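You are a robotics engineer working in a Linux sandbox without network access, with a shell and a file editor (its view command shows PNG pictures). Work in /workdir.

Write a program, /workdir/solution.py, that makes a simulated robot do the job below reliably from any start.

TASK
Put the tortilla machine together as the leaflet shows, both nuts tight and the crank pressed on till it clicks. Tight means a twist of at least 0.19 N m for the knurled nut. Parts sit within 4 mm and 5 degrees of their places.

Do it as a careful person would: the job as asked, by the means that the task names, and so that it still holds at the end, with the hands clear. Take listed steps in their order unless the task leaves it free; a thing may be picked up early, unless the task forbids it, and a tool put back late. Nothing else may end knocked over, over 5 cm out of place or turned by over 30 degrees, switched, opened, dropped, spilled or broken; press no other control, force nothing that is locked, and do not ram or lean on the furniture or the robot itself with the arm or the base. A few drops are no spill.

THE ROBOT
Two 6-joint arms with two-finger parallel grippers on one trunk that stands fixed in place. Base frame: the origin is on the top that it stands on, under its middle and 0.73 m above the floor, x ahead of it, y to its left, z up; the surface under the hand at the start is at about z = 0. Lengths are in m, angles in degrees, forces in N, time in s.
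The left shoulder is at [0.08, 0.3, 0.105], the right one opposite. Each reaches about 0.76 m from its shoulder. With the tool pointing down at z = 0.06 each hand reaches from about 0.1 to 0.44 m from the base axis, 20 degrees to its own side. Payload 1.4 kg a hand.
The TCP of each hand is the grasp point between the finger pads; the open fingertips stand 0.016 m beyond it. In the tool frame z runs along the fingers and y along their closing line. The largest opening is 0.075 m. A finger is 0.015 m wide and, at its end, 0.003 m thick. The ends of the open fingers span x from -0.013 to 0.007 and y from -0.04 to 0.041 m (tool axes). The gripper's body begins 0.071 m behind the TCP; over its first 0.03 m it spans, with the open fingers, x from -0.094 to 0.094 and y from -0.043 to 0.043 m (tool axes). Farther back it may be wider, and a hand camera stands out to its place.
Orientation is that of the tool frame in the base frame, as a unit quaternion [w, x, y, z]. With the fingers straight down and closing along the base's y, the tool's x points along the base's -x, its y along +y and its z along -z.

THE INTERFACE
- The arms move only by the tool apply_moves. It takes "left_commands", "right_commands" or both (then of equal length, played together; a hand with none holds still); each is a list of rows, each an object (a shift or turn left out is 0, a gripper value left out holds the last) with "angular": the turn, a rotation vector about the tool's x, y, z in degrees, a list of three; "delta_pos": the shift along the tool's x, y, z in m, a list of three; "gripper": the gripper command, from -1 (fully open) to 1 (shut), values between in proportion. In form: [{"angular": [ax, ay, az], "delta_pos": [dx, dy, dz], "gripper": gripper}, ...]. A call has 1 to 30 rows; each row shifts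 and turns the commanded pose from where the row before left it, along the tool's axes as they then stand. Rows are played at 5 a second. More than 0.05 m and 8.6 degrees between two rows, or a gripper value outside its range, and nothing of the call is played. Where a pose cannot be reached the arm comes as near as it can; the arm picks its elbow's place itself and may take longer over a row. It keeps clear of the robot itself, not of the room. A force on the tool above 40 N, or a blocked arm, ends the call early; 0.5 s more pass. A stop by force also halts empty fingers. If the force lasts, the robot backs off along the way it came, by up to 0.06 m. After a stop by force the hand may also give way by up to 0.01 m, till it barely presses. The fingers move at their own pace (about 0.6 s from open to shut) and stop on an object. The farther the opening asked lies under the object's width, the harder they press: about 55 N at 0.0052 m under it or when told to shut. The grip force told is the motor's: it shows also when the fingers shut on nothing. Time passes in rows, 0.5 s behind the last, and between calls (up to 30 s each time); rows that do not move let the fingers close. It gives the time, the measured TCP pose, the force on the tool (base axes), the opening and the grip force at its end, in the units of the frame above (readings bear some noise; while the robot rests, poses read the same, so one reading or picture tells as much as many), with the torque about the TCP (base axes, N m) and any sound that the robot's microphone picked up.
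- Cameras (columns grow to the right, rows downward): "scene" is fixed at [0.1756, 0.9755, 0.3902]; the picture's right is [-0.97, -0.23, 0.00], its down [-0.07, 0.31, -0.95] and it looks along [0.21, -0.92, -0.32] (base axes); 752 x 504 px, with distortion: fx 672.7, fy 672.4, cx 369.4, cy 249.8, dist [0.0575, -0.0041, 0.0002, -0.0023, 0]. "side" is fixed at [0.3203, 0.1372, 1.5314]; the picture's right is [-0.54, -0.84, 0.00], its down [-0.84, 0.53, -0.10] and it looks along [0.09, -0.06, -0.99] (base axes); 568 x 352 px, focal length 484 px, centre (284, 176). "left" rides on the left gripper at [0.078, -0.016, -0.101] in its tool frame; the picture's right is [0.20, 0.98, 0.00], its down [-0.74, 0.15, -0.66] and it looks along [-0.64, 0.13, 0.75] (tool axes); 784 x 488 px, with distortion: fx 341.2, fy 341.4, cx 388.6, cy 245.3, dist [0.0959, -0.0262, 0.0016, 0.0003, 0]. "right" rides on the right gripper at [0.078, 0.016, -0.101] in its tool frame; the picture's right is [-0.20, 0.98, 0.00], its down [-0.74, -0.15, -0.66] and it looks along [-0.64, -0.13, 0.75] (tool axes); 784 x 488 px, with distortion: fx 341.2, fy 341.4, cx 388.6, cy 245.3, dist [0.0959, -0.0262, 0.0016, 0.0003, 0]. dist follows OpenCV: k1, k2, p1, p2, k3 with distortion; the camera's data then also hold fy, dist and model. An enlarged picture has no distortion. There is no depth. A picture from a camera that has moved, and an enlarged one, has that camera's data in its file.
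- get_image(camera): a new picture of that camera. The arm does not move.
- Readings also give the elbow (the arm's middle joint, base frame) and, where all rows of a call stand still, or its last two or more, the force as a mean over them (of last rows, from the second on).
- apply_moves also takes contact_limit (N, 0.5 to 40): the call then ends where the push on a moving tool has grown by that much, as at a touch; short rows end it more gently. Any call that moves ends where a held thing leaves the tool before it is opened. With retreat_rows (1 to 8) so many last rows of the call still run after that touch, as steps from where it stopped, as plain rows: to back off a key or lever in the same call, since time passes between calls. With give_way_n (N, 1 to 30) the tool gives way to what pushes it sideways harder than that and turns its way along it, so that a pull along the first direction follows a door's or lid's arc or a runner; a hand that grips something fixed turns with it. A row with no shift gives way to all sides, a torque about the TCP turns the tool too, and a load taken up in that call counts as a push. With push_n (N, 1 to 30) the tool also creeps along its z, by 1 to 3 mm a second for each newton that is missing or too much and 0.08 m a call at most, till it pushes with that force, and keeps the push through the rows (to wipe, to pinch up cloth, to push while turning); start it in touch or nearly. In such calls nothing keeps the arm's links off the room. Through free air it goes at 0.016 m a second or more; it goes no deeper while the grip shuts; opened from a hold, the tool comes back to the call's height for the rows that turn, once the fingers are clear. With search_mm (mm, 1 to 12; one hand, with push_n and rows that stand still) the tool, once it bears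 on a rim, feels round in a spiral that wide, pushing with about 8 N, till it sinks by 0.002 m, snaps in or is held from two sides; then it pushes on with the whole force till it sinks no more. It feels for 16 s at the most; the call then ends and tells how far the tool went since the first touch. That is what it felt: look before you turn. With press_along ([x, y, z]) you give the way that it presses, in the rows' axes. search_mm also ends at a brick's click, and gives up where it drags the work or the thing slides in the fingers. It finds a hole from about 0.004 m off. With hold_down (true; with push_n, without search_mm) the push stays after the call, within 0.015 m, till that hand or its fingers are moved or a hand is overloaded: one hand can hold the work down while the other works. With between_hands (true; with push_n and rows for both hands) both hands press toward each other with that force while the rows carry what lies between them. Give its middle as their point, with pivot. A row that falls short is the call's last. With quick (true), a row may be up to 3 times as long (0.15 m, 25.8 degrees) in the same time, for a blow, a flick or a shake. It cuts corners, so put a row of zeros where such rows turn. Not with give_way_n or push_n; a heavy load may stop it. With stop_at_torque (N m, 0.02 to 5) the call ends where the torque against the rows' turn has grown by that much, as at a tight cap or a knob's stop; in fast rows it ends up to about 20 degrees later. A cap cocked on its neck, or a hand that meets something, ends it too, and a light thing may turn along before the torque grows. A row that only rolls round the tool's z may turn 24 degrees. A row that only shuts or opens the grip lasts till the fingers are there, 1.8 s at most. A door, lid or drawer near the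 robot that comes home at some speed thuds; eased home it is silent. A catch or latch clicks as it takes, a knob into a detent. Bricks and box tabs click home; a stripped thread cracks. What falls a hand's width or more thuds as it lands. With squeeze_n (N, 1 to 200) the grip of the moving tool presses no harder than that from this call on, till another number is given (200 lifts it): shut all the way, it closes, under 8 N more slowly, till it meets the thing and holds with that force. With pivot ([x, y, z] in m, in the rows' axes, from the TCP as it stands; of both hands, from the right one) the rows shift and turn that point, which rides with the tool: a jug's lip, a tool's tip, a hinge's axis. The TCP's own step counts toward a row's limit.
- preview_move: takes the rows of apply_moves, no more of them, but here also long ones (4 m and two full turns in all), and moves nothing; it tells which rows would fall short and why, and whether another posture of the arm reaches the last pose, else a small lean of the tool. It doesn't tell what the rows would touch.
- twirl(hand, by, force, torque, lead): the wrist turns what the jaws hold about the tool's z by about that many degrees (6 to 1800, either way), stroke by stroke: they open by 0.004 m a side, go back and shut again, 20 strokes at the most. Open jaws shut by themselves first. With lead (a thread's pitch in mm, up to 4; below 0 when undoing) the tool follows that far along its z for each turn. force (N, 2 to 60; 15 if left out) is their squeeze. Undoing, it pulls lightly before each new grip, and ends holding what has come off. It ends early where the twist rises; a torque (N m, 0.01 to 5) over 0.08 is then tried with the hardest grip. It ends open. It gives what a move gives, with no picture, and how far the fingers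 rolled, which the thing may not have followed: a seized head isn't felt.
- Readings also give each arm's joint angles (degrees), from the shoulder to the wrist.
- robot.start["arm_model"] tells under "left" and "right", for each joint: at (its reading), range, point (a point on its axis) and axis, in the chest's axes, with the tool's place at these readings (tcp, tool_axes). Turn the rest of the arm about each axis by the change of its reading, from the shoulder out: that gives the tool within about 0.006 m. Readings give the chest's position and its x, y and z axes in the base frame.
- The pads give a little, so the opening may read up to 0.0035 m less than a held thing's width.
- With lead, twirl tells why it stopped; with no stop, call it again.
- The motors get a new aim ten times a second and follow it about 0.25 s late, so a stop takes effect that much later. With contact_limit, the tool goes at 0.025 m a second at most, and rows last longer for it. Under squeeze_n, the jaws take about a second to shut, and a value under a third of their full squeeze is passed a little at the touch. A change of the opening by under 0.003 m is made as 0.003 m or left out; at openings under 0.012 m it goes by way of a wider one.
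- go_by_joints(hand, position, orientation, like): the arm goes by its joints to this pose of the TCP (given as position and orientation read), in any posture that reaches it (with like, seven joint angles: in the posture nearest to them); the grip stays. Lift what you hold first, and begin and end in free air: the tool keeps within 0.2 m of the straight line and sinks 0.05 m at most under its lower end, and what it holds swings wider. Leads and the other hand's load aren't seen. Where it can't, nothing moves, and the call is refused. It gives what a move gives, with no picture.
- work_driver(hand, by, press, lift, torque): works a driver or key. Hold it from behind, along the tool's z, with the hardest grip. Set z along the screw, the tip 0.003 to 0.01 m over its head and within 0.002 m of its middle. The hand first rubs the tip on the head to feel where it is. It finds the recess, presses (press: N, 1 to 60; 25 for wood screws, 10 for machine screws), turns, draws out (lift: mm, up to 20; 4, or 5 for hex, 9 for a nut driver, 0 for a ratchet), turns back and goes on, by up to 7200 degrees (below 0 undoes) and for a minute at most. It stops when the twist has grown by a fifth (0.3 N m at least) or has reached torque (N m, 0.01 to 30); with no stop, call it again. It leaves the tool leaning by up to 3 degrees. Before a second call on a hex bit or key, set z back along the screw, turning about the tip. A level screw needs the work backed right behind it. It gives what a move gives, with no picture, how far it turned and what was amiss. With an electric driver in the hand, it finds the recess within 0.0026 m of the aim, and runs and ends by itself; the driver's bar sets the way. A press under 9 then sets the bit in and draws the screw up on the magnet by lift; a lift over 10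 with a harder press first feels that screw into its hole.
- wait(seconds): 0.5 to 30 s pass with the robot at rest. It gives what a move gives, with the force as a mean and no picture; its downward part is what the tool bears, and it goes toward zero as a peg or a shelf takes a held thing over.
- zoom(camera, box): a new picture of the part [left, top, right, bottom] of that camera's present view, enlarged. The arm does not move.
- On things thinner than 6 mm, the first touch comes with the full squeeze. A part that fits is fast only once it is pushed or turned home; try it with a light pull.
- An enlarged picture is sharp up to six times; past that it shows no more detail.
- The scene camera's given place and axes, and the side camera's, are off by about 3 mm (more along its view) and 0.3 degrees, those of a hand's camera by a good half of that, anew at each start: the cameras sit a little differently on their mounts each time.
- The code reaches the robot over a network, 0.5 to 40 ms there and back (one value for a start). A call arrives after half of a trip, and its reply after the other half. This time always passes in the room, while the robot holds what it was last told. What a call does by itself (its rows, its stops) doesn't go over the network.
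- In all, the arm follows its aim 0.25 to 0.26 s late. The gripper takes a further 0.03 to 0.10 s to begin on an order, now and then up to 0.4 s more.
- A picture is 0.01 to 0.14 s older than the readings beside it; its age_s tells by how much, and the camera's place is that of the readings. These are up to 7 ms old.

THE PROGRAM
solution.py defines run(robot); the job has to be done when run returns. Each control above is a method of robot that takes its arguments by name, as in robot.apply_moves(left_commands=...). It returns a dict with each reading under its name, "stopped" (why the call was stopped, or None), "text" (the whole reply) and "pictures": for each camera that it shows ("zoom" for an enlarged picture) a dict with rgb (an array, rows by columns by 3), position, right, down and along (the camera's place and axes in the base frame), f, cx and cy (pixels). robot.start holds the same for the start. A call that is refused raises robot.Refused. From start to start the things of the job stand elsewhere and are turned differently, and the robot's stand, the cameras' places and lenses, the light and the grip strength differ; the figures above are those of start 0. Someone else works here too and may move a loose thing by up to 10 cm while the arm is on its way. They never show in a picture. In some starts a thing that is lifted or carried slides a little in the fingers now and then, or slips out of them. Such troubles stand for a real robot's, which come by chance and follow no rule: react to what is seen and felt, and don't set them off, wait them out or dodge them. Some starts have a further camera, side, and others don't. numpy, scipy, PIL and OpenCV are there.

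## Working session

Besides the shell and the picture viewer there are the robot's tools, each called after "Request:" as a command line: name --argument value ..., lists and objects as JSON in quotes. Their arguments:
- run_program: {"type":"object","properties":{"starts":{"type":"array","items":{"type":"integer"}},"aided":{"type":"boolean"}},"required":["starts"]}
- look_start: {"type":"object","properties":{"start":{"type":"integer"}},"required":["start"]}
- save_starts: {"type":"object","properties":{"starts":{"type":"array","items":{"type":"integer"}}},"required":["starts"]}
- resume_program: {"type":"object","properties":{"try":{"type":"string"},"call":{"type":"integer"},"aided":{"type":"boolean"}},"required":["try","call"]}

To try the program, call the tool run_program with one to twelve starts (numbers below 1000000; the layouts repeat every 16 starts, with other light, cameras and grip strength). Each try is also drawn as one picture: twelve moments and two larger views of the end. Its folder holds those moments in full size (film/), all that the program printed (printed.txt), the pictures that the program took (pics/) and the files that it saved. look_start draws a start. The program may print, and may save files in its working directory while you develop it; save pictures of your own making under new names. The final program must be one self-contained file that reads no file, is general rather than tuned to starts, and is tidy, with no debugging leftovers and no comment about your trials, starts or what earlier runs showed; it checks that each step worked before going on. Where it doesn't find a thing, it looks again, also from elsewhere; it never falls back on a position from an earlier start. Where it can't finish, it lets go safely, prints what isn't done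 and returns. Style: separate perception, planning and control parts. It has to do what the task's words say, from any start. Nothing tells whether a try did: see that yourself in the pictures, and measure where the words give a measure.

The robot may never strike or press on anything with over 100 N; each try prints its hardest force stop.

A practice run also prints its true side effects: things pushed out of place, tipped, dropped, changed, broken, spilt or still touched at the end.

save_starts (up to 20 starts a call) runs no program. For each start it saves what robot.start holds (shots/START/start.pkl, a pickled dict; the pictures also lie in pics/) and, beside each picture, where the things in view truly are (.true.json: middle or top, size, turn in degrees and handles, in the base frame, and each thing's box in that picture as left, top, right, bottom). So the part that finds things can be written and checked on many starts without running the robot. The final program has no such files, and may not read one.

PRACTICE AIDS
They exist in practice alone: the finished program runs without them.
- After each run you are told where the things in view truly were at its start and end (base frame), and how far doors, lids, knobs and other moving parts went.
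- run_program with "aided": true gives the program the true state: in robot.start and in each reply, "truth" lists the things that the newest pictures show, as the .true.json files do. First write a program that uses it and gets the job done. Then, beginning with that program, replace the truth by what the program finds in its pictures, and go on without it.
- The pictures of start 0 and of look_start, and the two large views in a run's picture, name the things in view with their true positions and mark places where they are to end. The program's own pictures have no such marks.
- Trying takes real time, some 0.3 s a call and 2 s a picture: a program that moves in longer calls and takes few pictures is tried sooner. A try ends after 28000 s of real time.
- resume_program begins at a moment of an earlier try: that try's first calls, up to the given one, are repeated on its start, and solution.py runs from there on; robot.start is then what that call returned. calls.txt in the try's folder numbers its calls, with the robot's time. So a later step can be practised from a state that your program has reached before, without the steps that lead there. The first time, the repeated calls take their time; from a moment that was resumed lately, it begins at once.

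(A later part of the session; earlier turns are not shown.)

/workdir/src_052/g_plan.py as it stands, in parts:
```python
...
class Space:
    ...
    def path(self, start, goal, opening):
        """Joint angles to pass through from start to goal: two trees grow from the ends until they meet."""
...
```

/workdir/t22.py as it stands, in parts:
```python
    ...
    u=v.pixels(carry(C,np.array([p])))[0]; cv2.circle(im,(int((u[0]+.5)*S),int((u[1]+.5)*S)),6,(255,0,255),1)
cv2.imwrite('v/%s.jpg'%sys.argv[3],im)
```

Request:
run_program --starts '[145,146,147,148,149,150,151,152,153]'

```text
start 145: the program ran to its end; ended at 1046 s after 574 calls; force stops 0; side effects: none; picture: runs/052_start145/film.png
truly, at the start (base frame, m): tortilla machine frame middle [0.325, 0.045, 0.062], turned -90.0 degrees; white roller middle [0.375, 0.353, 0.035], turned -180.0 degrees; blue roller middle [0.295, 0.364, 0.035], turned -180.0 degrees; bearing bar middle [0.44, 0.24, 0.022], turned -90.0 degrees; bearing bar middle [0.454, 0.166, 0.022], turned 86.0 degrees; gear guard middle [0.469, 0.385, 0.058], turned 0.0 degrees; dough hopper middle [0.459, -0.188, 0.034], turned -81.0 degrees; hopper lid middle [0.487, -0.379, 0.025], turned -48.0 degrees; tortilla slide middle [0.332, -0.2, 0.023], turned -81.0 degrees; knurled nut middle [0.345, 0.2, 0.016], turned -90.0 degrees; knurled nut middle [0.289, 0.2, 0.016], turned -90.0 degrees; machine crank middle [0.358, -0.355, 0.018], turned 9.0 degrees; parts board middle [0.38, 0.315, 0.02], turned -90.0 degrees; parts board middle [0.399, -0.265, 0.004], turned -81.0 degrees; tortilla machine leaflet middle [0.625, 0.3, 0.133], turned -90.0 degrees; glass cloth middle [0.665, -0.192, 0.151], its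 own corners [[0.763, -0.255, 0.049], [0.587, -0.117, 0.047], [0.576, -0.129, 0.05], [0.745, -0.27, 0.05]], 13% lying open
truly, at the end (base frame, m): tortilla machine frame middle [0.325, 0.045, 0.062], turned -90.0 degrees; white roller middle [0.348, 0.027, 0.08], turned 0.0 degrees; blue roller middle [0.302, 0.036, 0.08], turned 180.0 degrees; bearing bar middle [0.325, 0.1, 0.1], turned -90.0 degrees; bearing bar middle [0.325, -0.036, 0.1], turned 90.0 degrees; gear guard middle [0.325, 0.122, 0.061], turned -90.0 degrees; dough hopper middle [0.324, 0.032, 0.131], turned -90.0 degrees; hopper lid middle [0.323, 0.032, 0.168], turned -91.0 degrees; tortilla slide middle [0.321, 0.032, 0.027], turned -90.0 degrees; knurled nut middle [0.325, 0.101, 0.12], turned -27.0 degrees; knurled nut middle [0.325, -0.035, 0.12], turned -1.0 degrees; machine crank middle [0.35, -0.085, 0.054], turned 0.0 degrees; parts board middle [0.38, 0.315, 0.02], turned -90.0 degrees; parts board middle [0.399, -0.265, 0.004], turned -81.0 degrees; tortilla machine leaflet middle [0.625, 0.3, 0.133], turned -90.0 degrees; pot cloth middle [0.656, -0.434, 0.222], its own corners [[0.739, -0.352, 0.134], [0.563, -0.482, 0.12], [0.57, -0.512, 0.143], [0.751, -0.377, 0.127]], 14% lying open
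truly, parts that move: second towel arm turns from 0 (shut) to 122 (open) degrees: 77 at the start, 77 to 77 on the way, 77 at the end; lowest towel arm turns from 0 (shut) to 122 (open) degrees: 42 at the start, 42 to 42 on the way, 42 at the end; top towel arm turns from 0 (shut) to 122 (open) degrees: 12 at the start, 12 to 12 on the way, 12 at the end
crank: the crank is not where it was
The tortilla machine is put together.

start 146: the program ran to its end; ended at 1005 s after 578 calls; force stops 0; side effects: none; picture: runs/052_start146/film.png
truly, at the start (base frame, m): tortilla machine frame middle [0.325, 0.145, 0.062], turned -90.0 degrees; white roller middle [0.375, 0.453, 0.035], turned -180.0 degrees; blue roller middle [0.295, 0.464, 0.035], turned -180.0 degrees; bearing bar middle [0.44, 0.34, 0.022], turned -90.0 degrees; bearing bar middle [0.44, 0.288, 0.022], turned -90.0 degrees; gear guard middle [0.469, 0.485, 0.058], turned 0.0 degrees; dough hopper middle [0.439, -0.089, 0.034], turned -85.0 degrees; hopper lid middle [0.515, -0.275, 0.024], turned -19.0 degrees; tortilla slide middle [0.312, -0.092, 0.023], turned -85.0 degrees; knurled nut middle [0.345, 0.3, 0.016], turned -90.0 degrees; knurled nut middle [0.227, 0.408, 0.008], turned 83.0 degrees; machine crank middle [0.327, -0.249, 0.018], turned 5.0 degrees; parts board middle [0.374, -0.162, 0.004], turned -85.0 degrees; pot cloth middle [0.656, -0.334, 0.222], its own corners [[0.739, -0.252, 0.134], [0.563, -0.382, 0.12], [0.57, -0.412, 0.143], [0.751, -0.277, 0.127]], 14% lying open; parts board middle [0.38, 0.415, 0.02], turned -90.0 degrees; second towel arm middle [0.657, -0.206, 0.28], turned to 77.0 degrees (shut 0.0, open 122.0)
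truly, at the end (base frame, m): tortilla machine frame middle [0.325, 0.145, 0.062], turned -90.0 degrees; white roller middle [0.349, 0.127, 0.08], turned 180.0 degrees; blue roller middle [0.302, 0.137, 0.08], turned 180.0 degrees; bearing bar middle [0.325, 0.2, 0.099], turned -90.0 degrees; bearing bar middle [0.325, 0.064, 0.099], turned -90.0 degrees; gear guard middle [0.324, 0.223, 0.062], turned -90.0 degrees; dough hopper middle [0.324, 0.132, 0.131], turned -90.0 degrees; hopper lid middle [0.325, 0.132, 0.168], turned 90.0 degrees; tortilla slide middle [0.321, 0.132, 0.027], turned -90.0 degrees; knurled nut middle [0.325, 0.065, 0.12], turned 33.0 degrees; knurled nut middle [0.325, 0.201, 0.12], turned -51.0 degrees; machine crank middle [0.349, 0.015, 0.054], turned 179.0 degrees; parts board middle [0.38, 0.415, 0.02], turned -90.0 degrees; parts board middle [0.374, -0.162, 0.004], turned -85.0 degrees; tortilla machine leaflet middle [0.619, 0.422, 0.133], turned -90.0 degrees; pot cloth middle [0.656, -0.334, 0.222], its own corners [[0.739, -0.252, 0.134], [0.563, -0.382, 0.12], [0.57, -0.412, 0.143], [0.751, -0.277, 0.127]], 14% lying open
truly, parts that move: second towel arm turns from 0 (shut) to 122 (open) degrees: 77 at the start, 77 to 77 on the way, 77 at the end; lowest towel arm turns from 0 (shut) to 122 (open) degrees: 42 at the start, 42 to 42 on the way, 42 at the end
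lid: the lid is not where it was
lid: a pose is out of reach
The tortilla machine is put together.

start 147: the program ran to its end; ended at 997 s after 568 calls; force stops 0; side effects: none; picture: runs/052_start147/film.png
truly, at the start (base frame, m): tortilla machine frame middle [0.325, 0.095, 0.062], turned -90.0 degrees; white roller middle [0.379, 0.415, 0.035], turned -179.0 degrees; blue roller middle [0.299, 0.425, 0.035], turned -179.0 degrees; bearing bar middle [0.437, 0.335, 0.022], turned 5.0 degrees; bearing bar middle [0.447, 0.251, 0.022], turned -89.0 degrees; gear guard middle [0.473, 0.449, 0.058], turned 1.0 degrees; dough hopper middle [0.446, -0.174, 0.034], turned -87.0 degrees; hopper lid middle [0.472, -0.38, 0.025], turned -22.0 degrees; tortilla slide middle [0.319, -0.174, 0.023], turned -87.0 degrees; knurled nut middle [0.352, 0.262, 0.016], turned -89.0 degrees; knurled nut middle [0.296, 0.261, 0.016], turned -89.0 degrees; machine crank middle [0.33, -0.331, 0.018], turned 3.0 degrees; parts board middle [0.38, -0.246, 0.004], turned -87.0 degrees; parts board middle [0.385, 0.377, 0.02], turned -89.0 degrees; tortilla machine leaflet middle [0.625, 0.35, 0.133], turned -90.0 degrees; pot cloth middle [0.656, -0.384, 0.222], its own corners [[0.739, -0.302, 0.134], [0.563, -0.432, 0.12], [0.57, -0.462, 0.143], [0.751, -0.327, 0.127]], 14% lying open
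truly, at the end (base frame, m): tortilla machine frame middle [0.325, 0.095, 0.062], turned -90.0 degrees; white roller middle [0.349, 0.077, 0.08], turned -180.0 degrees; blue roller middle [0.302, 0.085, 0.08], turned -180.0 degrees; bearing bar middle [0.324, 0.151, 0.099], turned 91.0 degrees; bearing bar middle [0.325, 0.015, 0.1], turned -90.0 degrees; gear guard middle [0.326, 0.173, 0.062], turned -90.0 degrees; dough hopper middle [0.324, 0.083, 0.131], turned -89.0 degrees; hopper lid middle [0.324, 0.083, 0.168], turned 90.0 degrees; tortilla slide middle [0.321, 0.082, 0.027], turned -90.0 degrees; knurled nut middle [0.325, 0.151, 0.12], turned -141.0 degrees; knurled nut middle [0.325, 0.015, 0.12], turned -63.0 degrees; machine crank middle [0.347, -0.035, 0.054], turned 180.0 degrees; parts board middle [0.385, 0.377, 0.02], turned -89.0 degrees; parts board middle [0.38, -0.246, 0.004], turned -87.0 degrees; tortilla machine leaflet middle [0.625, 0.35, 0.133], turned -90.0 degrees; pot cloth middle [0.656, -0.384, 0.222], its own corners [[0.739, -0.302, 0.134], [0.563, -0.432, 0.12], [0.57, -0.462, 0.143], [0.751, -0.327, 0.127]], 14% lying open
truly, parts that move: second towel arm turns from 0 (shut) to 122 (open) degrees: 77 at the start, 77 to 77 on the way, 77 at the end; third towel arm turns from 0 (shut) to 122 (open) degrees: 117 at the start, 117 to 117 on the way, 117 at the end; lowest towel arm turns from 0 (shut) to 122 (open) degrees: 42 at the start, 42 to 42 on the way, 42 at the end
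The tortilla machine is put together.

start 148: the program ran to its end; ended at 951 s after 517 calls; force stops 0; side effects: none; picture: runs/052_start148/film.png
truly, at the start (base frame, m): tortilla machine frame middle [0.325, -0.005, 0.062], turned -90.0 degrees; white roller middle [0.375, 0.303, 0.035], turned -180.0 degrees; blue roller middle [0.295, 0.314, 0.035], turned -180.0 degrees; bearing bar middle [0.44, 0.19, 0.022], turned -90.0 degrees; bearing bar middle [0.44, 0.138, 0.022], turned -90.0 degrees; gear guard middle [0.469, 0.335, 0.058], turned 0.0 degrees; dough hopper middle [0.471, -0.251, 0.034], turned -96.0 degrees; hopper lid middle [0.431, -0.46, 0.025], turned 90.0 degrees; tortilla slide middle [0.345, -0.23, 0.023], turned -96.0 degrees; knurled nut middle [0.446, 0.249, 0.016], turned 143.0 degrees; knurled nut middle [0.236, 0.229, 0.008], turned -120.0 degrees; machine crank middle [0.331, -0.387, 0.018], turned -6.0 degrees; parts board middle [0.38, 0.265, 0.02], turned -90.0 degrees; parts board middle [0.393, -0.31, 0.004], turned -96.0 degrees; tortilla machine leaflet middle [0.62, 0.242, 0.133], turned -90.0 degrees; glass cloth middle [0.665, -0.242, 0.151], its own corners [[0.763, -0.305, 0.049], [0.587, -0.167, 0.047], [0.576, -0.179, 0.05], [0.745, -0.32, 0.05]], 13% lying open
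truly, at the end (base frame, m): tortilla machine frame middle [0.325, -0.005, 0.062], turned -90.0 degrees; white roller middle [0.349, -0.023, 0.08], turned -180.0 degrees; blue roller middle [0.301, -0.013, 0.08], turned 180.0 degrees; bearing bar middle [0.325, -0.086, 0.099], turned -90.0 degrees; bearing bar middle [0.325, 0.05, 0.099], turned -90.0 degrees; gear guard middle [0.325, 0.072, 0.061], turned -90.0 degrees; dough hopper middle [0.326, -0.019, 0.131], turned 90.0 degrees; hopper lid middle [0.325, -0.019, 0.168], turned 90.0 degrees; tortilla slide middle [0.321, -0.018, 0.027], turned -90.0 degrees; knurled nut middle [0.325, 0.051, 0.12], turned 77.0 degrees; knurled nut middle [0.325, -0.085, 0.12], turned -151.0 degrees; machine crank middle [0.348, -0.136, 0.054], turned 180.0 degrees; parts board middle [0.393, -0.31, 0.004], turned -96.0 degrees; parts board middle [0.38, 0.265, 0.02], turned -90.0 degrees; pot cloth middle [0.656, -0.484, 0.222], its own corners [[0.739, -0.402, 0.134], [0.563, -0.532, 0.12], [0.57, -0.562, 0.143], [0.751, -0.427, 0.127]], 14% lying open; second towel arm middle [0.657, -0.356, 0.28], turned to 77.0 degrees (shut 0.0, open 122.0)
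truly, parts that move: second towel arm turns from 0 (shut) to 122 (open) degrees: 77 at the start, 77 to 77 on the way, 77 at the end; lowest towel arm turns from 0 (shut) to 122 (open) degrees: 42 at the start, 42 to 42 on the way, 42 at the end
The tortilla machine is put together.

start 149: the program ran to its end; ended at 933 s after 515 calls; force stops 0; side effects: none; picture: runs/052_start149/film.png
truly, at the start (base frame, m): tortilla machine frame middle [0.325, 0.045, 0.062], turned -90.0 degrees; white roller middle [0.375, 0.353, 0.035], turned -180.0 degrees; blue roller middle [0.295, 0.364, 0.035], turned -180.0 degrees; bearing bar middle [0.44, 0.24, 0.022], turned -90.0 degrees; bearing bar middle [0.44, 0.188, 0.022], turned -90.0 degrees; gear guard middle [0.469, 0.385, 0.058], turned 0.0 degrees; dough hopper middle [0.485, -0.192, 0.034], turned -98.0 degrees; hopper lid middle [0.51, -0.352, 0.025], turned 50.0 degrees; tortilla slide middle [0.36, -0.167, 0.023], turned -98.0 degrees; knurled nut middle [0.345, 0.2, 0.016], turned -90.0 degrees; knurled nut middle [0.289, 0.2, 0.016], turned -90.0 degrees; machine crank middle [0.342, -0.324, 0.018], turned -8.0 degrees; parts board middle [0.38, 0.315, 0.02], turned -90.0 degrees; parts board middle [0.406, -0.249, 0.004], turned -98.0 degrees; tortilla machine leaflet middle [0.625, 0.3, 0.133], turned -90.0 degrees; glass cloth middle [0.665, -0.192, 0.151], its own corners [[0.763, -0.255, 0.049], [0.587, -0.117, 0.047], [0.576, -0.129, 0.05], [0.745, -0.27, 0.05]], 13% lying open
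truly, at the end (base frame, m): tortilla machine frame middle [0.325, 0.045, 0.062], turned -90.0 degrees; white roller middle [0.349, 0.027, 0.08], turned -180.0 degrees; blue roller middle [0.302, 0.036, 0.08], turned 180.0 degrees; bearing bar middle [0.326, -0.036, 0.099], turned -90.0 degrees; bearing bar middle [0.325, 0.1, 0.099], turned -90.0 degrees; gear guard middle [0.325, 0.123, 0.062], turned -90.0 degrees; dough hopper middle [0.325, 0.032, 0.131], turned -90.0 degrees; hopper lid middle [0.325, 0.033, 0.168], turned 90.0 degrees; tortilla slide middle [0.321, 0.032, 0.027], turned -90.0 degrees; knurled nut middle [0.325, 0.101, 0.12], turned 30.0 degrees; knurled nut middle [0.325, -0.035, 0.12], turned -107.0 degrees; machine crank middle [0.349, -0.085, 0.054], turned 179.0 degrees; parts board middle [0.38, 0.315, 0.02], turned -90.0 degrees; parts board middle [0.406, -0.249, 0.004], turned -98.0 degrees; pot cloth middle [0.656, -0.434, 0.222], its own corners [[0.739, -0.352, 0.134], [0.563, -0.482, 0.12], [0.57, -0.512, 0.143], [0.751, -0.377, 0.127]], 14% lying open; tortilla machine leaflet middle [0.625, 0.3, 0.133], turned -90.0 degrees
truly, parts that move: second towel arm turns from 0 (shut) to 122 (open) degrees: 77 at the start, 77 to 77 on the way, 77 at the end; third towel arm turns from 0 (shut) to 122 (open) degrees: 117 at the start, 117 to 117 on the way, 117 at the end; lowest towel arm turns from 0 (shut) to 122 (open) degrees: 42 at the start, 42 to 42 on the way, 42 at the end
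nut: the nut is not where it was
The tortilla machine is put together.

start 150: the program ran to its end; ended at 1171 s after 658 calls; force stops 0; side effects: none; picture: runs/052_start150/film.png
truly, at the start (base frame, m): tortilla machine frame middle [0.325, -0.055, 0.062], turned -90.0 degrees; white roller middle [0.375, 0.253, 0.035], turned -180.0 degrees; blue roller middle [0.295, 0.264, 0.035], turned -180.0 degrees; bearing bar middle [0.44, 0.14, 0.022], turned -90.0 degrees; bearing bar middle [0.463, 0.06, 0.018], turned -37.0 degrees; gear guard middle [0.469, 0.285, 0.058], turned 0.0 degrees; dough hopper middle [0.509, -0.26, 0.033], turned 93.0 degrees; hopper lid middle [0.488, -0.516, 0.025], turned 171.0 degrees; tortilla slide middle [0.353, -0.321, 0.023], turned -82.0 degrees; knurled nut middle [0.428, 0.274, 0.016], turned 168.0 degrees; knurled nut middle [0.289, 0.1, 0.016], turned -90.0 degrees; machine crank middle [0.378, -0.478, 0.018], turned 8.0 degrees; parts board middle [0.38, 0.215, 0.02], turned -90.0 degrees; parts board middle [0.42, -0.388, 0.004], turned -82.0 degrees; tortilla machine leaflet middle [0.623, 0.184, 0.133], turned -90.0 degrees; glass cloth middle [0.665, -0.292, 0.151], its own corners [[0.763, -0.355, 0.049], [0.587, -0.217, 0.047], [0.576, -0.229, 0.05], [0.745, -0.37, 0.05]], 13% lying open
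truly, at the end (base frame, m): tortilla machine frame middle [0.325, -0.055, 0.062], turned -90.0 degrees; white roller middle [0.349, -0.073, 0.08], turned 180.0 degrees; blue roller middle [0.301, -0.064, 0.08], turned 180.0 degrees; bearing bar middle [0.326, -0.136, 0.099], turned -89.0 degrees; bearing bar middle [0.324, 0.0, 0.099], turned 90.0 degrees; gear guard middle [0.326, 0.023, 0.062], turned -90.0 degrees; dough hopper middle [0.326, -0.068, 0.131], turned 91.0 degrees; hopper lid middle [0.326, -0.067, 0.168], turned -89.0 degrees; tortilla slide middle [0.321, -0.068, 0.027], turned -90.0 degrees; knurled nut middle [0.325, 0.001, 0.12], turned 31.0 degrees; machine crank middle [0.348, -0.185, 0.054], turned 179.0 degrees; parts board middle [0.42, -0.388, 0.004], turned -82.0 degrees; parts board middle [0.38, 0.215, 0.02], turned -90.0 degrees; second towel arm middle [0.657, -0.406, 0.28], turned to 77.0 degrees (shut 0.0, open 122.0); pot cloth middle [0.656, -0.534, 0.222], its own corners [[0.739, -0.452, 0.134], [0.563, -0.582, 0.12], [0.57, -0.612, 0.143], [0.751, -0.477, 0.127]], 14% lying open; glass cloth middle [0.665, -0.292, 0.151], its own corners [[0.763, -0.355, 0.049], [0.587, -0.217, 0.047], [0.576, -0.229, 0.05], [0.745, -0.37, 0.05]], 13% lying open
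truly, parts that move: second towel arm turns from 0 (shut) to 122 (open) degrees: 77 at the start, 77 to 77 on the way, 77 at the end; lowest towel arm turns from 0 (shut) to 122 (open) degrees: 42 at the start, 42 to 42 on the way, 42 at the end
nut: the nut is not where it was
The tortilla machine is put together.

start 151: the program ran to its end; ended at 948 s after 534 calls; force stops 0; side effects: none; picture: runs/052_start151/film.png
truly, at the start (base frame, m): tortilla machine frame middle [0.325, 0.045, 0.062], turned -90.0 degrees; white roller middle [0.375, 0.353, 0.035], turned -180.0 degrees; blue roller middle [0.295, 0.364, 0.035], turned -180.0 degrees; bearing bar middle [0.44, 0.24, 0.022], turned -90.0 degrees; bearing bar middle [0.44, 0.188, 0.022], turned -90.0 degrees; gear guard middle [0.469, 0.385, 0.058], turned 0.0 degrees; dough hopper middle [0.474, -0.188, 0.034], turned -101.0 degrees; hopper lid middle [0.502, -0.361, 0.024], turned -110.0 degrees; tortilla slide middle [0.351, -0.158, 0.023], turned -101.0 degrees; knurled nut middle [0.464, 0.287, 0.016], turned -69.0 degrees; knurled nut middle [0.289, 0.2, 0.016], turned -90.0 degrees; machine crank middle [0.324, -0.314, 0.018], turned -11.0 degrees; parts board middle [0.38, 0.315, 0.02], turned -90.0 degrees; parts board middle [0.393, -0.242, 0.004], turned -101.0 degrees; tortilla machine leaflet middle [0.621, 0.288, 0.133], turned -90.0 degrees; glass cloth middle [0.665, -0.192, 0.151], its own corners [[0.763, -0.255, 0.049], [0.587, -0.117, 0.047], [0.576, -0.129, 0.05], [0.745, -0.27, 0.05]], 13% lying open
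truly, at the end (base frame, m): tortilla machine frame middle [0.325, 0.045, 0.062], turned -90.0 degrees; white roller middle [0.349, 0.027, 0.08], turned -180.0 degrees; blue roller middle [0.302, 0.038, 0.08], turned -180.0 degrees; bearing bar middle [0.325, -0.036, 0.099], turned -90.0 degrees; bearing bar middle [0.325, 0.1, 0.099], turned -90.0 degrees; gear guard middle [0.325, 0.122, 0.061], turned -90.0 degrees; dough hopper middle [0.326, 0.032, 0.131], turned -90.0 degrees; hopper lid middle [0.325, 0.031, 0.168], turned -90.0 degrees; tortilla slide middle [0.321, 0.032, 0.027], turned -90.0 degrees; knurled nut middle [0.325, -0.035, 0.12], turned 86.0 degrees; knurled nut middle [0.325, 0.101, 0.12], turned -62.0 degrees; parts board middle [0.38, 0.315, 0.02], turned -90.0 degrees; parts board middle [0.393, -0.242, 0.004], turned -101.0 degrees; tortilla machine leaflet middle [0.621, 0.288, 0.133], turned -90.0 degrees; pot cloth middle [0.656, -0.434, 0.222], its own corners [[0.739, -0.352, 0.134], [0.563, -0.482, 0.12], [0.57, -0.512, 0.143], [0.751, -0.377, 0.127]], 14% lying open; second towel arm middle [0.657, -0.306, 0.28], turned to 77.0 degrees (shut 0.0, open 122.0)
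truly, parts that move: second towel arm turns from 0 (shut) to 122 (open) degrees: 77 at the start, 77 to 77 on the way, 77 at the end; third towel arm turns from 0 (shut) to 122 (open) degrees: 117 at the start, 117 to 117 on the way, 117 at the end; lowest towel arm turns from 0 (shut) to 122 (open) degrees: 42 at the start, 42 to 42 on the way, 42 at the end
lid: the lid is not where it was
lid: the lid is not where it was
The tortilla machine is put together.

start 152: the program ran to its end; ended at 908 s after 514 calls; force stops 0; side effects: none; picture: runs/052_start152/film.png
truly, at the start (base frame, m): tortilla machine frame middle [0.325, 0.045, 0.062], turned -90.0 degrees; white roller middle [0.375, 0.353, 0.035], turned -180.0 degrees; blue roller middle [0.295, 0.364, 0.035], turned -180.0 degrees; bearing bar middle [0.44, 0.24, 0.022], turned -90.0 degrees; bearing bar middle [0.44, 0.188, 0.022], turned -90.0 degrees; gear guard middle [0.469, 0.385, 0.058], turned 0.0 degrees; dough hopper middle [0.475, -0.177, 0.034], turned -95.0 degrees; hopper lid middle [0.506, -0.371, 0.025], turned -35.0 degrees; tortilla slide middle [0.349, -0.159, 0.023], turned -95.0 degrees; knurled nut middle [0.345, 0.2, 0.016], turned -90.0 degrees; knurled nut middle [0.289, 0.2, 0.016], turned -90.0 degrees; machine crank middle [0.338, -0.316, 0.018], turned -5.0 degrees; parts board middle [0.38, 0.315, 0.02], turned -90.0 degrees; parts board middle [0.399, -0.239, 0.004], turned -95.0 degrees; tortilla machine leaflet middle [0.625, 0.3, 0.133], turned -90.0 degrees; glass cloth middle [0.665, -0.192, 0.151], its own corners [[0.763, -0.255, 0.049], [0.587, -0.117, 0.047], [0.576, -0.129, 0.05], [0.745, -0.27, 0.05]], 13% lying open
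truly, at the end (base frame, m): tortilla machine frame middle [0.325, 0.045, 0.062], turned -90.0 degrees; white roller middle [0.349, 0.027, 0.08], turned 180.0 degrees; blue roller middle [0.301, 0.037, 0.08], turned -180.0 degrees; bearing bar middle [0.325, -0.036, 0.099], turned -90.0 degrees; bearing bar middle [0.326, 0.1, 0.099], turned -90.0 degrees; gear guard middle [0.325, 0.122, 0.061], turned -90.0 degrees; dough hopper middle [0.325, 0.031, 0.131], turned -90.0 degrees; hopper lid middle [0.325, 0.031, 0.168], turned 90.0 degrees; tortilla slide middle [0.321, 0.032, 0.027], turned -90.0 degrees; knurled nut middle [0.325, -0.035, 0.12], turned -55.0 degrees; knurled nut middle [0.325, 0.101, 0.12], turned -16.0 degrees; machine crank middle [0.349, -0.085, 0.054], turned 179.0 degrees; parts board middle [0.38, 0.315, 0.02], turned -90.0 degrees; parts board middle [0.399, -0.239, 0.004], turned -95.0 degrees; tortilla machine leaflet middle [0.625, 0.3, 0.133], turned -90.0 degrees; pot cloth middle [0.656, -0.434, 0.222], its own corners [[0.739, -0.352, 0.134], [0.563, -0.482, 0.12], [0.57, -0.512, 0.143], [0.751, -0.377, 0.127]], 14% lying open
truly, parts that move: second towel arm turns from 0 (shut) to 122 (open) degrees: 77 at the start, 77 to 77 on the way, 77 at the end; third towel arm turns from 0 (shut) to 122 (open) degrees: 117 at the start, 117 to 117 on the way, 117 at the end; lowest towel arm turns from 0 (shut) to 122 (open) degrees: 42 at the start, 42 to 42 on the way, 42 at the end
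lid: the right hand was stopped (stopped in row 6 (right hand): the held thing left the tool; the commanded pose is now the measured one)
The tortilla machine is put together.

start 153: the program ran to its end; ended at 902 s after 498 calls; force stops 0; side effects: none; picture: runs/052_start153/film.png
truly, at the start (base frame, m): tortilla machine frame middle [0.325, 0.045, 0.062], turned -90.0 degrees; white roller middle [0.375, 0.353, 0.035], turned -180.0 degrees; blue roller middle [0.295, 0.364, 0.035], turned -180.0 degrees; bearing bar middle [0.427, 0.308, 0.022], turned -1.0 degrees; bearing bar middle [0.44, 0.188, 0.022], turned -90.0 degrees; gear guard middle [0.469, 0.385, 0.058], turned 0.0 degrees; dough hopper middle [0.471, -0.13, 0.033], turned 92.0 degrees; hopper lid middle [0.497, -0.362, 0.025], turned 48.0 degrees; tortilla slide middle [0.332, -0.172, 0.023], turned -92.0 degrees; knurled nut middle [0.469, 0.279, 0.016], turned 105.0 degrees; knurled nut middle [0.289, 0.2, 0.016], turned -90.0 degrees; machine crank middle [0.329, -0.33, 0.018], turned -2.0 degrees; parts board middle [0.38, 0.315, 0.02], turned -90.0 degrees; parts board middle [0.386, -0.249, 0.004], turned -92.0 degrees; tortilla machine leaflet middle [0.621, 0.279, 0.133], turned -91.0 degrees; glass cloth middle [0.665, -0.192, 0.151], its own corners [[0.763, -0.255, 0.049], [0.587, -0.117, 0.047], [0.576, -0.129, 0.05], [0.745, -0.27, 0.05]], 13% lying open
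truly, at the end (base frame, m): tortilla machine frame middle [0.325, 0.045, 0.062], turned -90.0 degrees; white roller middle [0.349, 0.028, 0.08], turned 180.0 degrees; blue roller middle [0.301, 0.038, 0.08], turned -180.0 degrees; bearing bar middle [0.325, 0.101, 0.099], turned 90.0 degrees; bearing bar middle [0.325, -0.036, 0.1], turned -90.0 degrees; gear guard middle [0.326, 0.123, 0.062], turned -90.0 degrees; dough hopper middle [0.325, 0.033, 0.131], turned 90.0 degrees; hopper lid middle [0.326, 0.033, 0.168], turned 90.0 degrees; tortilla slide middle [0.321, 0.032, 0.027], turned -90.0 degrees; knurled nut middle [0.325, 0.101, 0.12], turned -90.0 degrees; knurled nut middle [0.325, -0.035, 0.12], turned -46.0 degrees; machine crank middle [0.348, -0.085, 0.054], turned 179.0 degrees; parts board middle [0.38, 0.315, 0.02], turned -90.0 degrees; parts board middle [0.386, -0.249, 0.004], turned -92.0 degrees; tortilla machine leaflet middle [0.621, 0.279, 0.133], turned -91.0 degrees; pot cloth middle [0.656, -0.434, 0.222], its own corners [[0.739, -0.352, 0.134], [0.563, -0.482, 0.12], [0.57, -0.512, 0.143], [0.751, -0.377, 0.127]], 14% lying open
truly, parts that move: second towel arm turns from 0 (shut) to 122 (open) degrees: 77 at the start, 77 to 77 on the way, 77 at the end; lowest towel arm turns from 0 (shut) to 122 (open) degrees: 42 at the start, 42 to 42 on the way, 42 at the end; third towel arm turns from 0 (shut) to 122 (open) degrees: 117 at the start, 117 to 117 on the way, 117 at the end
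The tortilla machine is put together.
```

```bash
cd /workdir; cmp solution.py sol_built_052.py && echo same; cat endviews.py; python endviews.py 052 right
```

```text
same
import sys,glob,cv2,numpy as np
runs=sorted(glob.glob('runs/%s*'%sys.argv[1])); cam=sys.argv[2]
tiles=[]
for r in runs:
    f=sorted(glob.glob(r+'/pics/*_%s.png'%cam))
    if not f: continue
    im=cv2.imread(f[-1]); im=cv2.resize(im,(588,366),interpolation=cv2.INTER_AREA)
    cv2.putText(im,r.split('start')[-1]+' '+f[-1].split('/')[-1],(5,20),0,0.6,(0,0,255),2); tiles.append(im)
while len(tiles)%3: tiles.append(np.zeros_like(tiles[0]))
cv2.imwrite('v/end_%s.jpg'%cam,np.vstack([np.hstack(tiles[i:i+3]) for i in range(0,len(tiles),3)]),[1,90])
```

View /workdir/v/end_right.jpg

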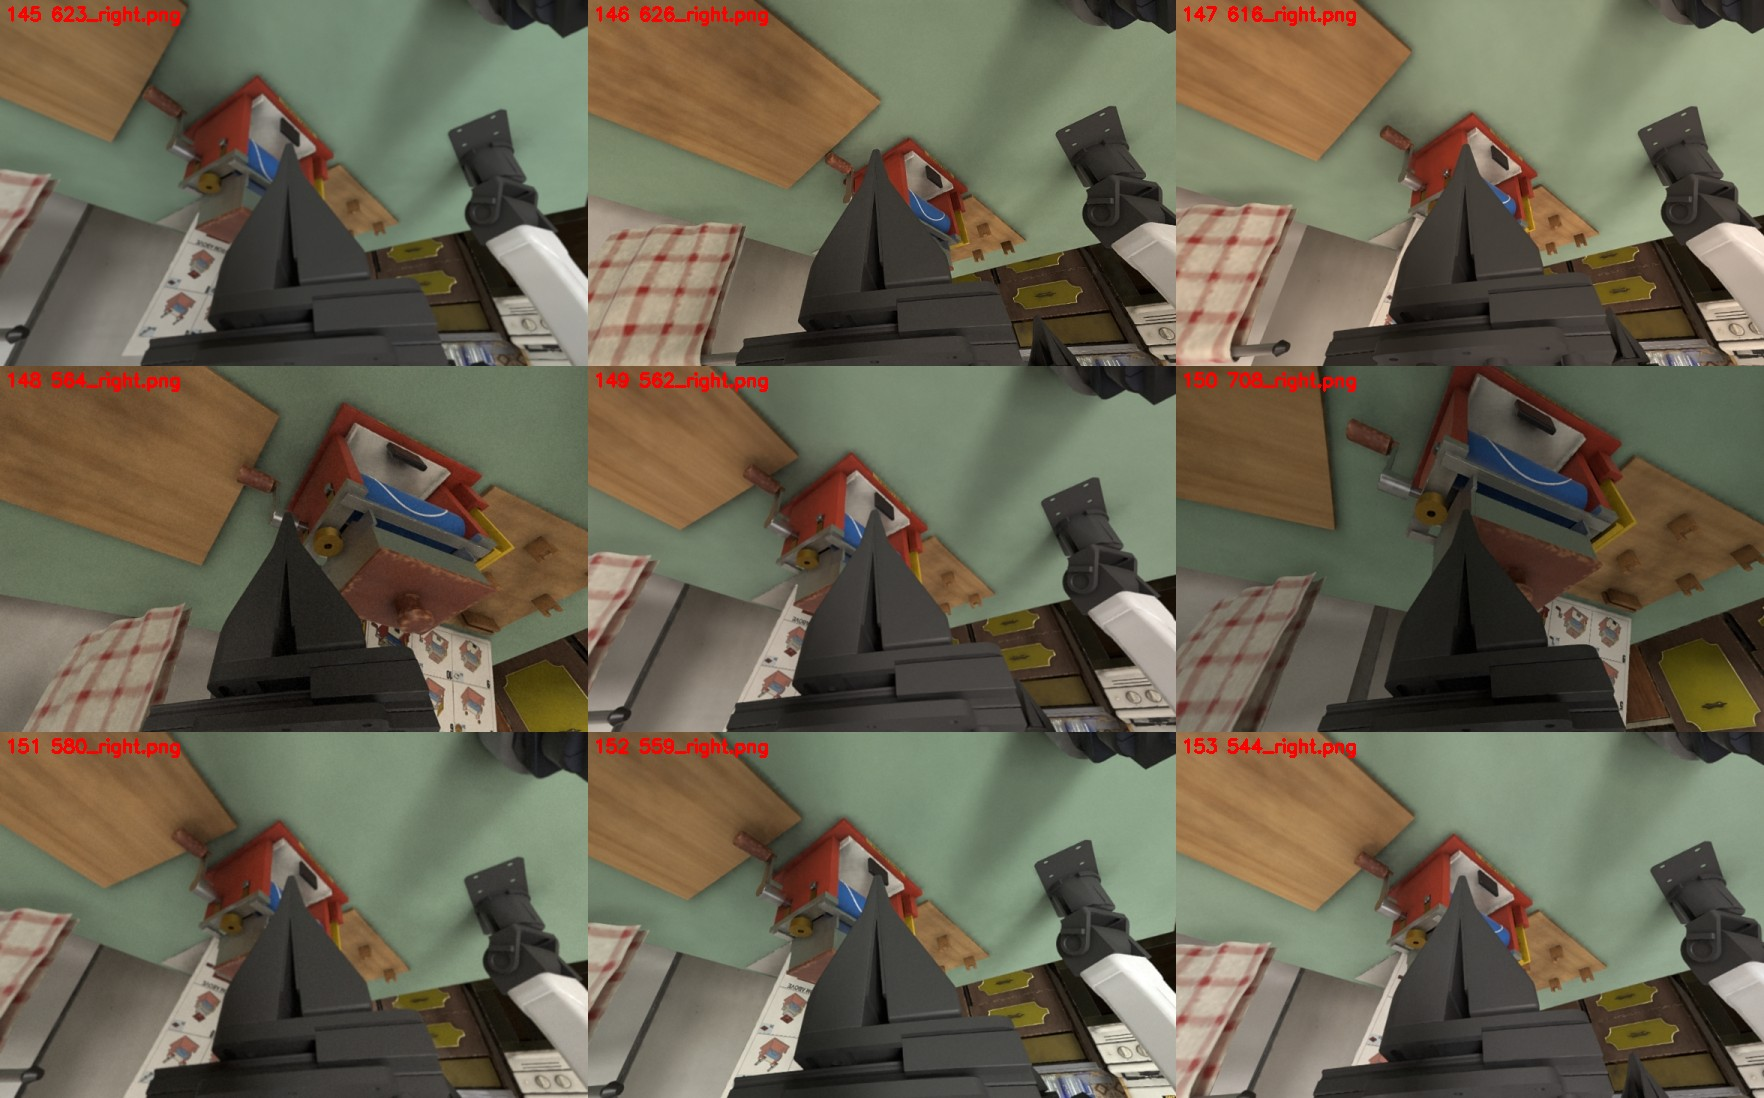

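```bash
cd /workdir && for s in 145 146 147 148 149 150 151 152 153; do echo "== $s"; ls runs/052_start$s | tr '\n' ' '; echo; grep -c . runs/052_start$s/calls.txt; grep -i -E "snap|click|thud|crack|left the" runs/052_start$s/calls.txt | head; done; head -5 runs/052_start152/calls.txt
```

```text
== 145
calls.txt film film.png pics printed.txt solution.py 
574
== 146
calls.txt film film.png pics printed.txt solution.py 
578
== 147
calls.txt film film.png pics printed.txt solution.py 
568
== 148
calls.txt film film.png pics printed.txt solution.py 
517
== 149
calls.txt film film.png pics printed.txt solution.py 
515
== 150
calls.txt film film.png pics printed.txt solution.py 
658
== 151
calls.txt film film.png pics printed.txt solution.py 
534
== 152
calls.txt film film.png pics printed.txt solution.py 
514
== 153
calls.txt film film.png pics printed.txt solution.py 
498
1 3.8 s apply_moves
2 7.7 s apply_moves
3 11.5 s apply_moves
4 11.5 s get_image
5 14.5 s apply_moves
```

View /workdir/runs/052_start146/film.png

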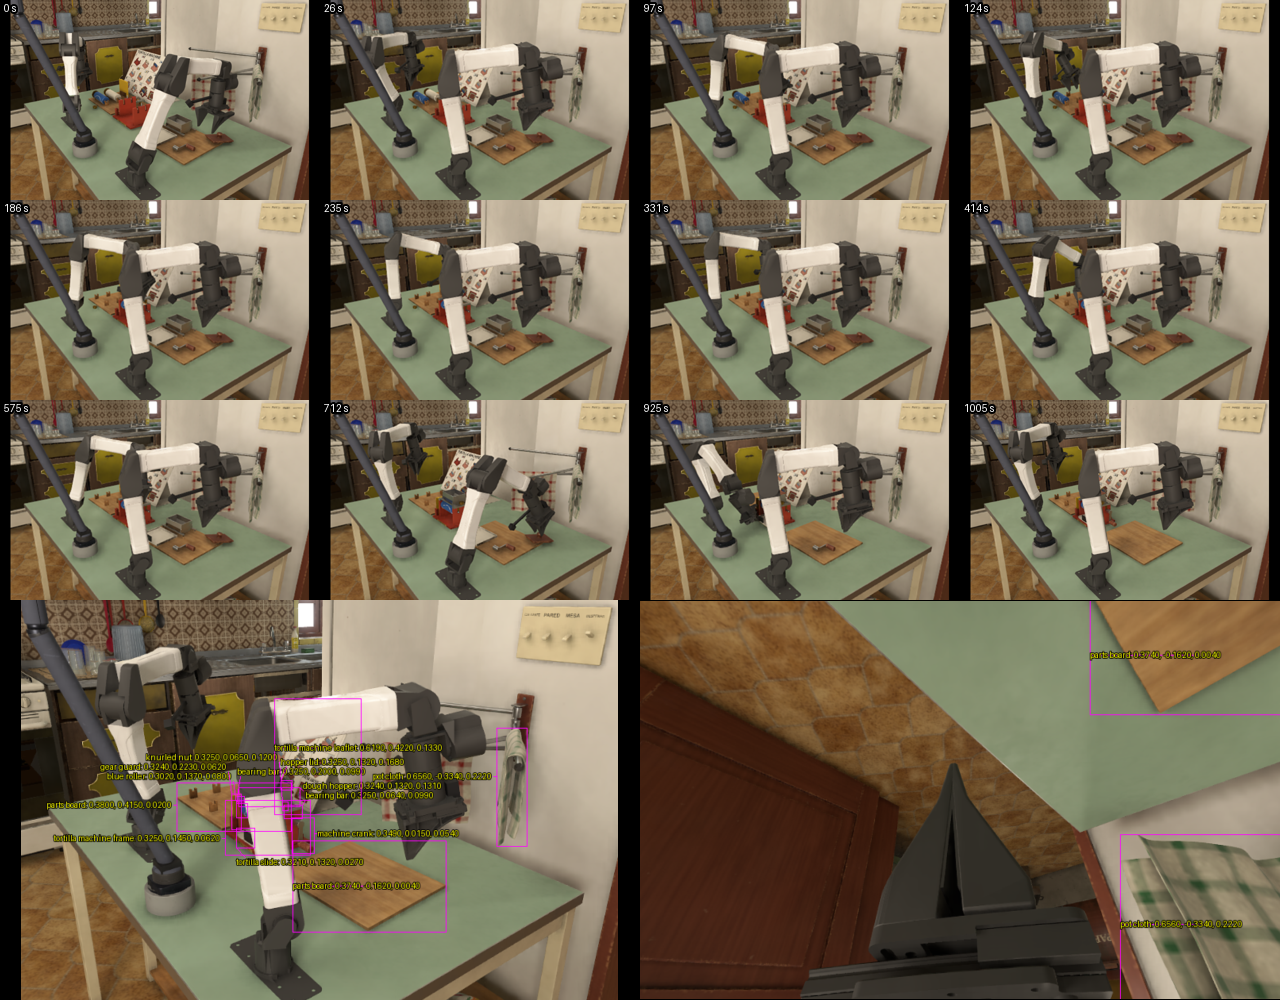

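View /workdir/runs/052_start151/film.png

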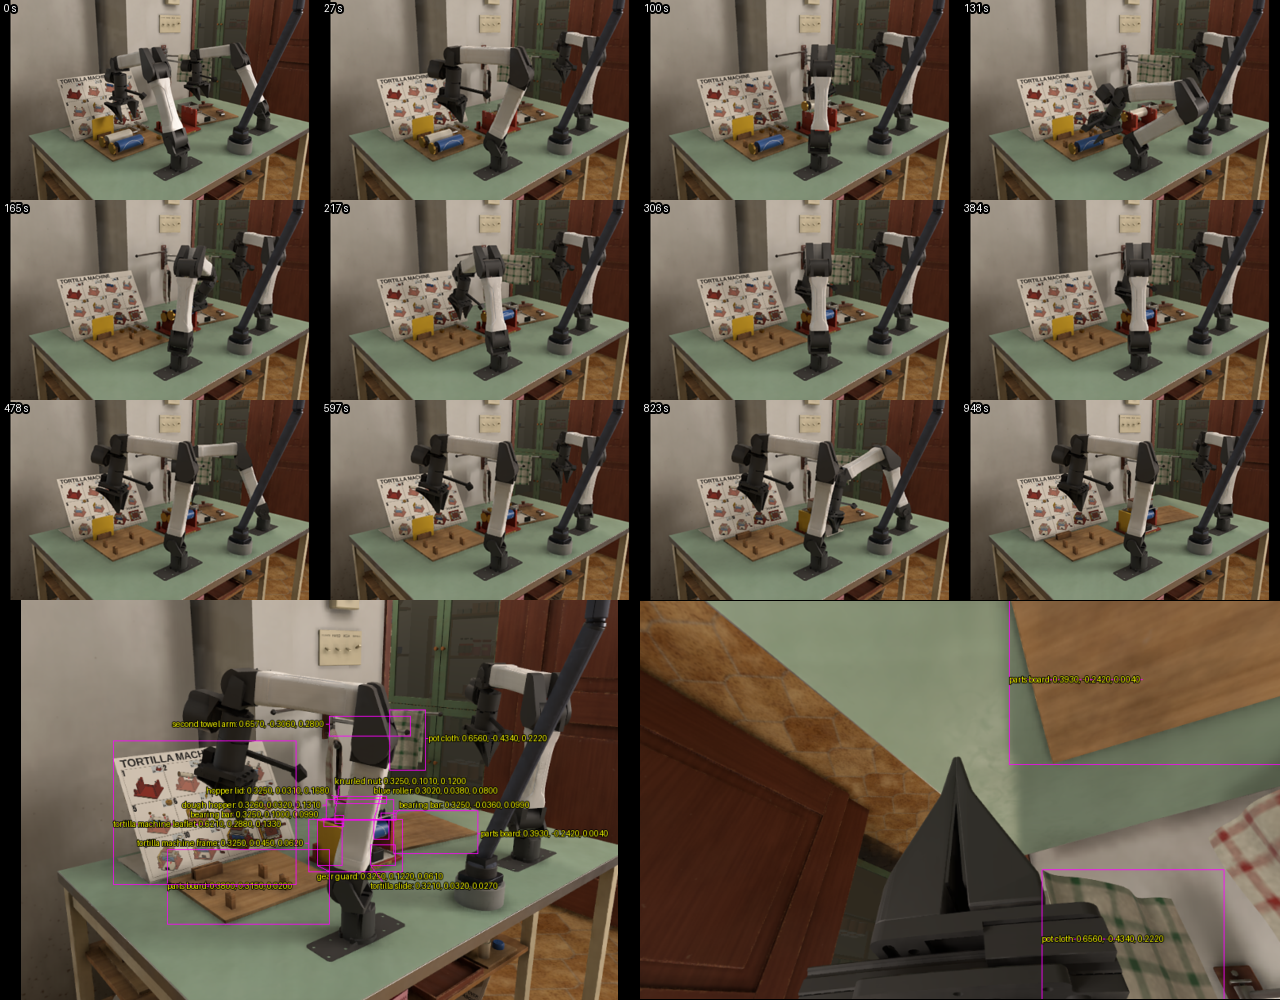

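```bash
cd /workdir && cat crop.py; cat sheet.py; ls runs/052_start146/pics | wc -l; ls runs/052_start146/pics | tail -150 | tr '\n' ' '
```

```text
"""crop.py run call:x0,y0,x1,y1[:o] ... (coordinates as in the overlay; o = overlay instead of raw)"""
import sys,cv2,numpy as np,glob,os
def pictures(run):
    calls=[l.split() for l in open('/workdir/runs/%s/calls.txt'%run)]; ns=[int(c[0]) for c in calls if c[3]=='get_image']
    fs=sorted((f for f in glob.glob('/workdir/runs/%s/pics/*.png'%run) if not os.path.basename(f).startswith('000')),key=lambda f:int(os.path.basename(f).split('_')[0]))
    return dict(zip(ns[-len(fs):],fs))
ims=[]; box=None
for a in sys.argv[1:]:
    if '_start' in a or a=='rp': run=a; continue
    f,*b=a.split(':')
    if b and ',' in b[0]: box=list(map(int,b[0].split(',')))
    x0,y0,x1,y1=box
    im=(cv2.imread('runs/%s/ov/%04d.jpg'%(run,int(f))) if 'o' in b else cv2.imread(pictures(run)[int(f)])[::-1,::-1])[y0:y1,x0:x1]
    s=min(500/im.shape[1],400/im.shape[0]); im=cv2.resize(im,None,fx=s,fy=s,interpolation=cv2.INTER_CUBIC); cv2.putText(im,f,(5,20),0,0.6,(255,0,255),2); ims.append(im)
H,W=max(i.shape[0] for i in ims),max(i.shape[1] for i in ims); ims=[np.pad(i,((0,H-i.shape[0]),(0,W-i.shape[1]),(0,0))) for i in ims]
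while len(ims)>3 and len(ims)%3: ims.append(ims[0]*0)
cv2.imwrite('v/a.jpg',np.vstack([np.hstack(ims[i:i+3]) for i in range(0,len(ims),3)]))
import pickle,numpy as np,cv2
for cam in ('scene','side'):
  for part in (0,1):
    ims=[]
    for s in range(part*8,part*8+8):
        d=pickle.load(open(f'shots/{s}/start.pkl','rb'))
        im=d['pictures'][cam]['rgb'][:,:,::-1].copy()
        im=cv2.resize(im,(600,400),interpolation=cv2.INTER_AREA)
        cv2.putText(im,str(s),(5,25),0,0.8,(0,255,255),2)
        ims.append(im)
    ims.append(np.zeros_like(im))
    cv2.imwrite(f'v/{cam}{part}.jpg',np.vstack([np.hstack(ims[i*3:i*3+3]) for i in range(3)]))
308
297_left.json 297_left.png 306_left.json 306_left.png 313_left.json 313_left.png 321_left.json 321_left.png 327_left.json 327_left.png 330_left.json 330_left.png 333_left.json 333_left.png 336_left.json 336_left.png 340_left.json 340_left.png 350_left.json 350_left.png 352_left.json 352_left.png 355_left.json 355_left.png 358_left.json 358_left.png 360_left.json 360_left.png 366_left.json 366_left.png 368_left.json 368_left.png 370_left.json 370_left.png 372_left.json 372_left.png 382_left.json 382_left.png 385_left.json 385_left.png 387_left.json 387_left.png 389_left.json 389_left.png 391_left.json 391_left.png 397_left.json 397_left.png 399_left.json 399_left.png 405_left.json 405_left.png 410_left.json 410_left.png 413_left.json 413_left.png 416_right.json 416_right.png 418_right.json 418_right.png 420_right.json 420_right.png 422_right.json 422_right.png 424_right.json 424_right.png 426_right.json 426_right.png 433_right.json 433_right.png 436_right.json 436_right.png 439_right.json 439_right.png 445_right.json 445_right.png 450_right.json 450_right.png 454_right.json 454_right.png 457_left.json 457_left.png 459_left.json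 459_left.png 465_left.json 465_left.png 467_left.json 467_left.png 472_left.json 472_left.png 478_left.json 478_left.png 481_left.json 481_left.png 484_right.json 484_right.png 486_right.json 486_right.png 492_right.json 492_right.png 494_right.json 494_right.png 499_right.json 499_right.png 503_right.json 503_right.png 506_right.json 506_right.png 525_right.json 525_right.png 529_right.json 529_right.png 530_left.json 530_left.png 534_right.json 534_right.png 535_left.json 535_left.png 539_right.json 539_right.png 540_left.json 540_left.png 558_right.json 558_right.png 561_right.json 561_right.png 564_left.json 564_left.png 566_left.json 566_left.png 583_left.json 583_left.png 586_right.json 586_right.png 588_right.json 588_right.png 594_right.json 594_right.png 596_right.json 596_right.png 599_right.json 599_right.png 605_right.json 605_right.png 620_right.json 620_right.png 623_left.json 623_left.png 626_right.json 626_right.png 
```

```bash
cd /workdir && cat > strip.py <<'EOF'
"""strip.py out run:lo-hi ... contact sheet of the program's pictures (file numbers)"""
import sys,glob,os,cv2,numpy as np
tiles=[]
for a in sys.argv[2:]:
    run,r=a.split(':'); lo,hi=map(int,r.split('-'))
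    for f in sorted(glob.glob('runs/%s/pics/*.png'%run)):
        n=int(os.path.basename(f).split('_')[0])
        if lo<=n<=hi:
            im=cv2.resize(cv2.imread(f)[::-1,::-1],(313,195),interpolation=cv2.INTER_AREA)
            cv2.putText(im,run.split('start')[-1]+' '+os.path.basename(f)[:5],(3,14),0,0.45,(255,0,255),1); tiles.append(im)
while len(tiles)%6: tiles.append(np.zeros_like(tiles[0]))
cv2.imwrite('v/%s.jpg'%sys.argv[1],np.vstack([np.hstack(tiles[i:i+6]) for i in range(0,len(tiles),6)]),[1,88]); print(len(tiles))
EOF
python strip.py a 052_start146:480-507 052_start151:415-475
```

```text
30
```

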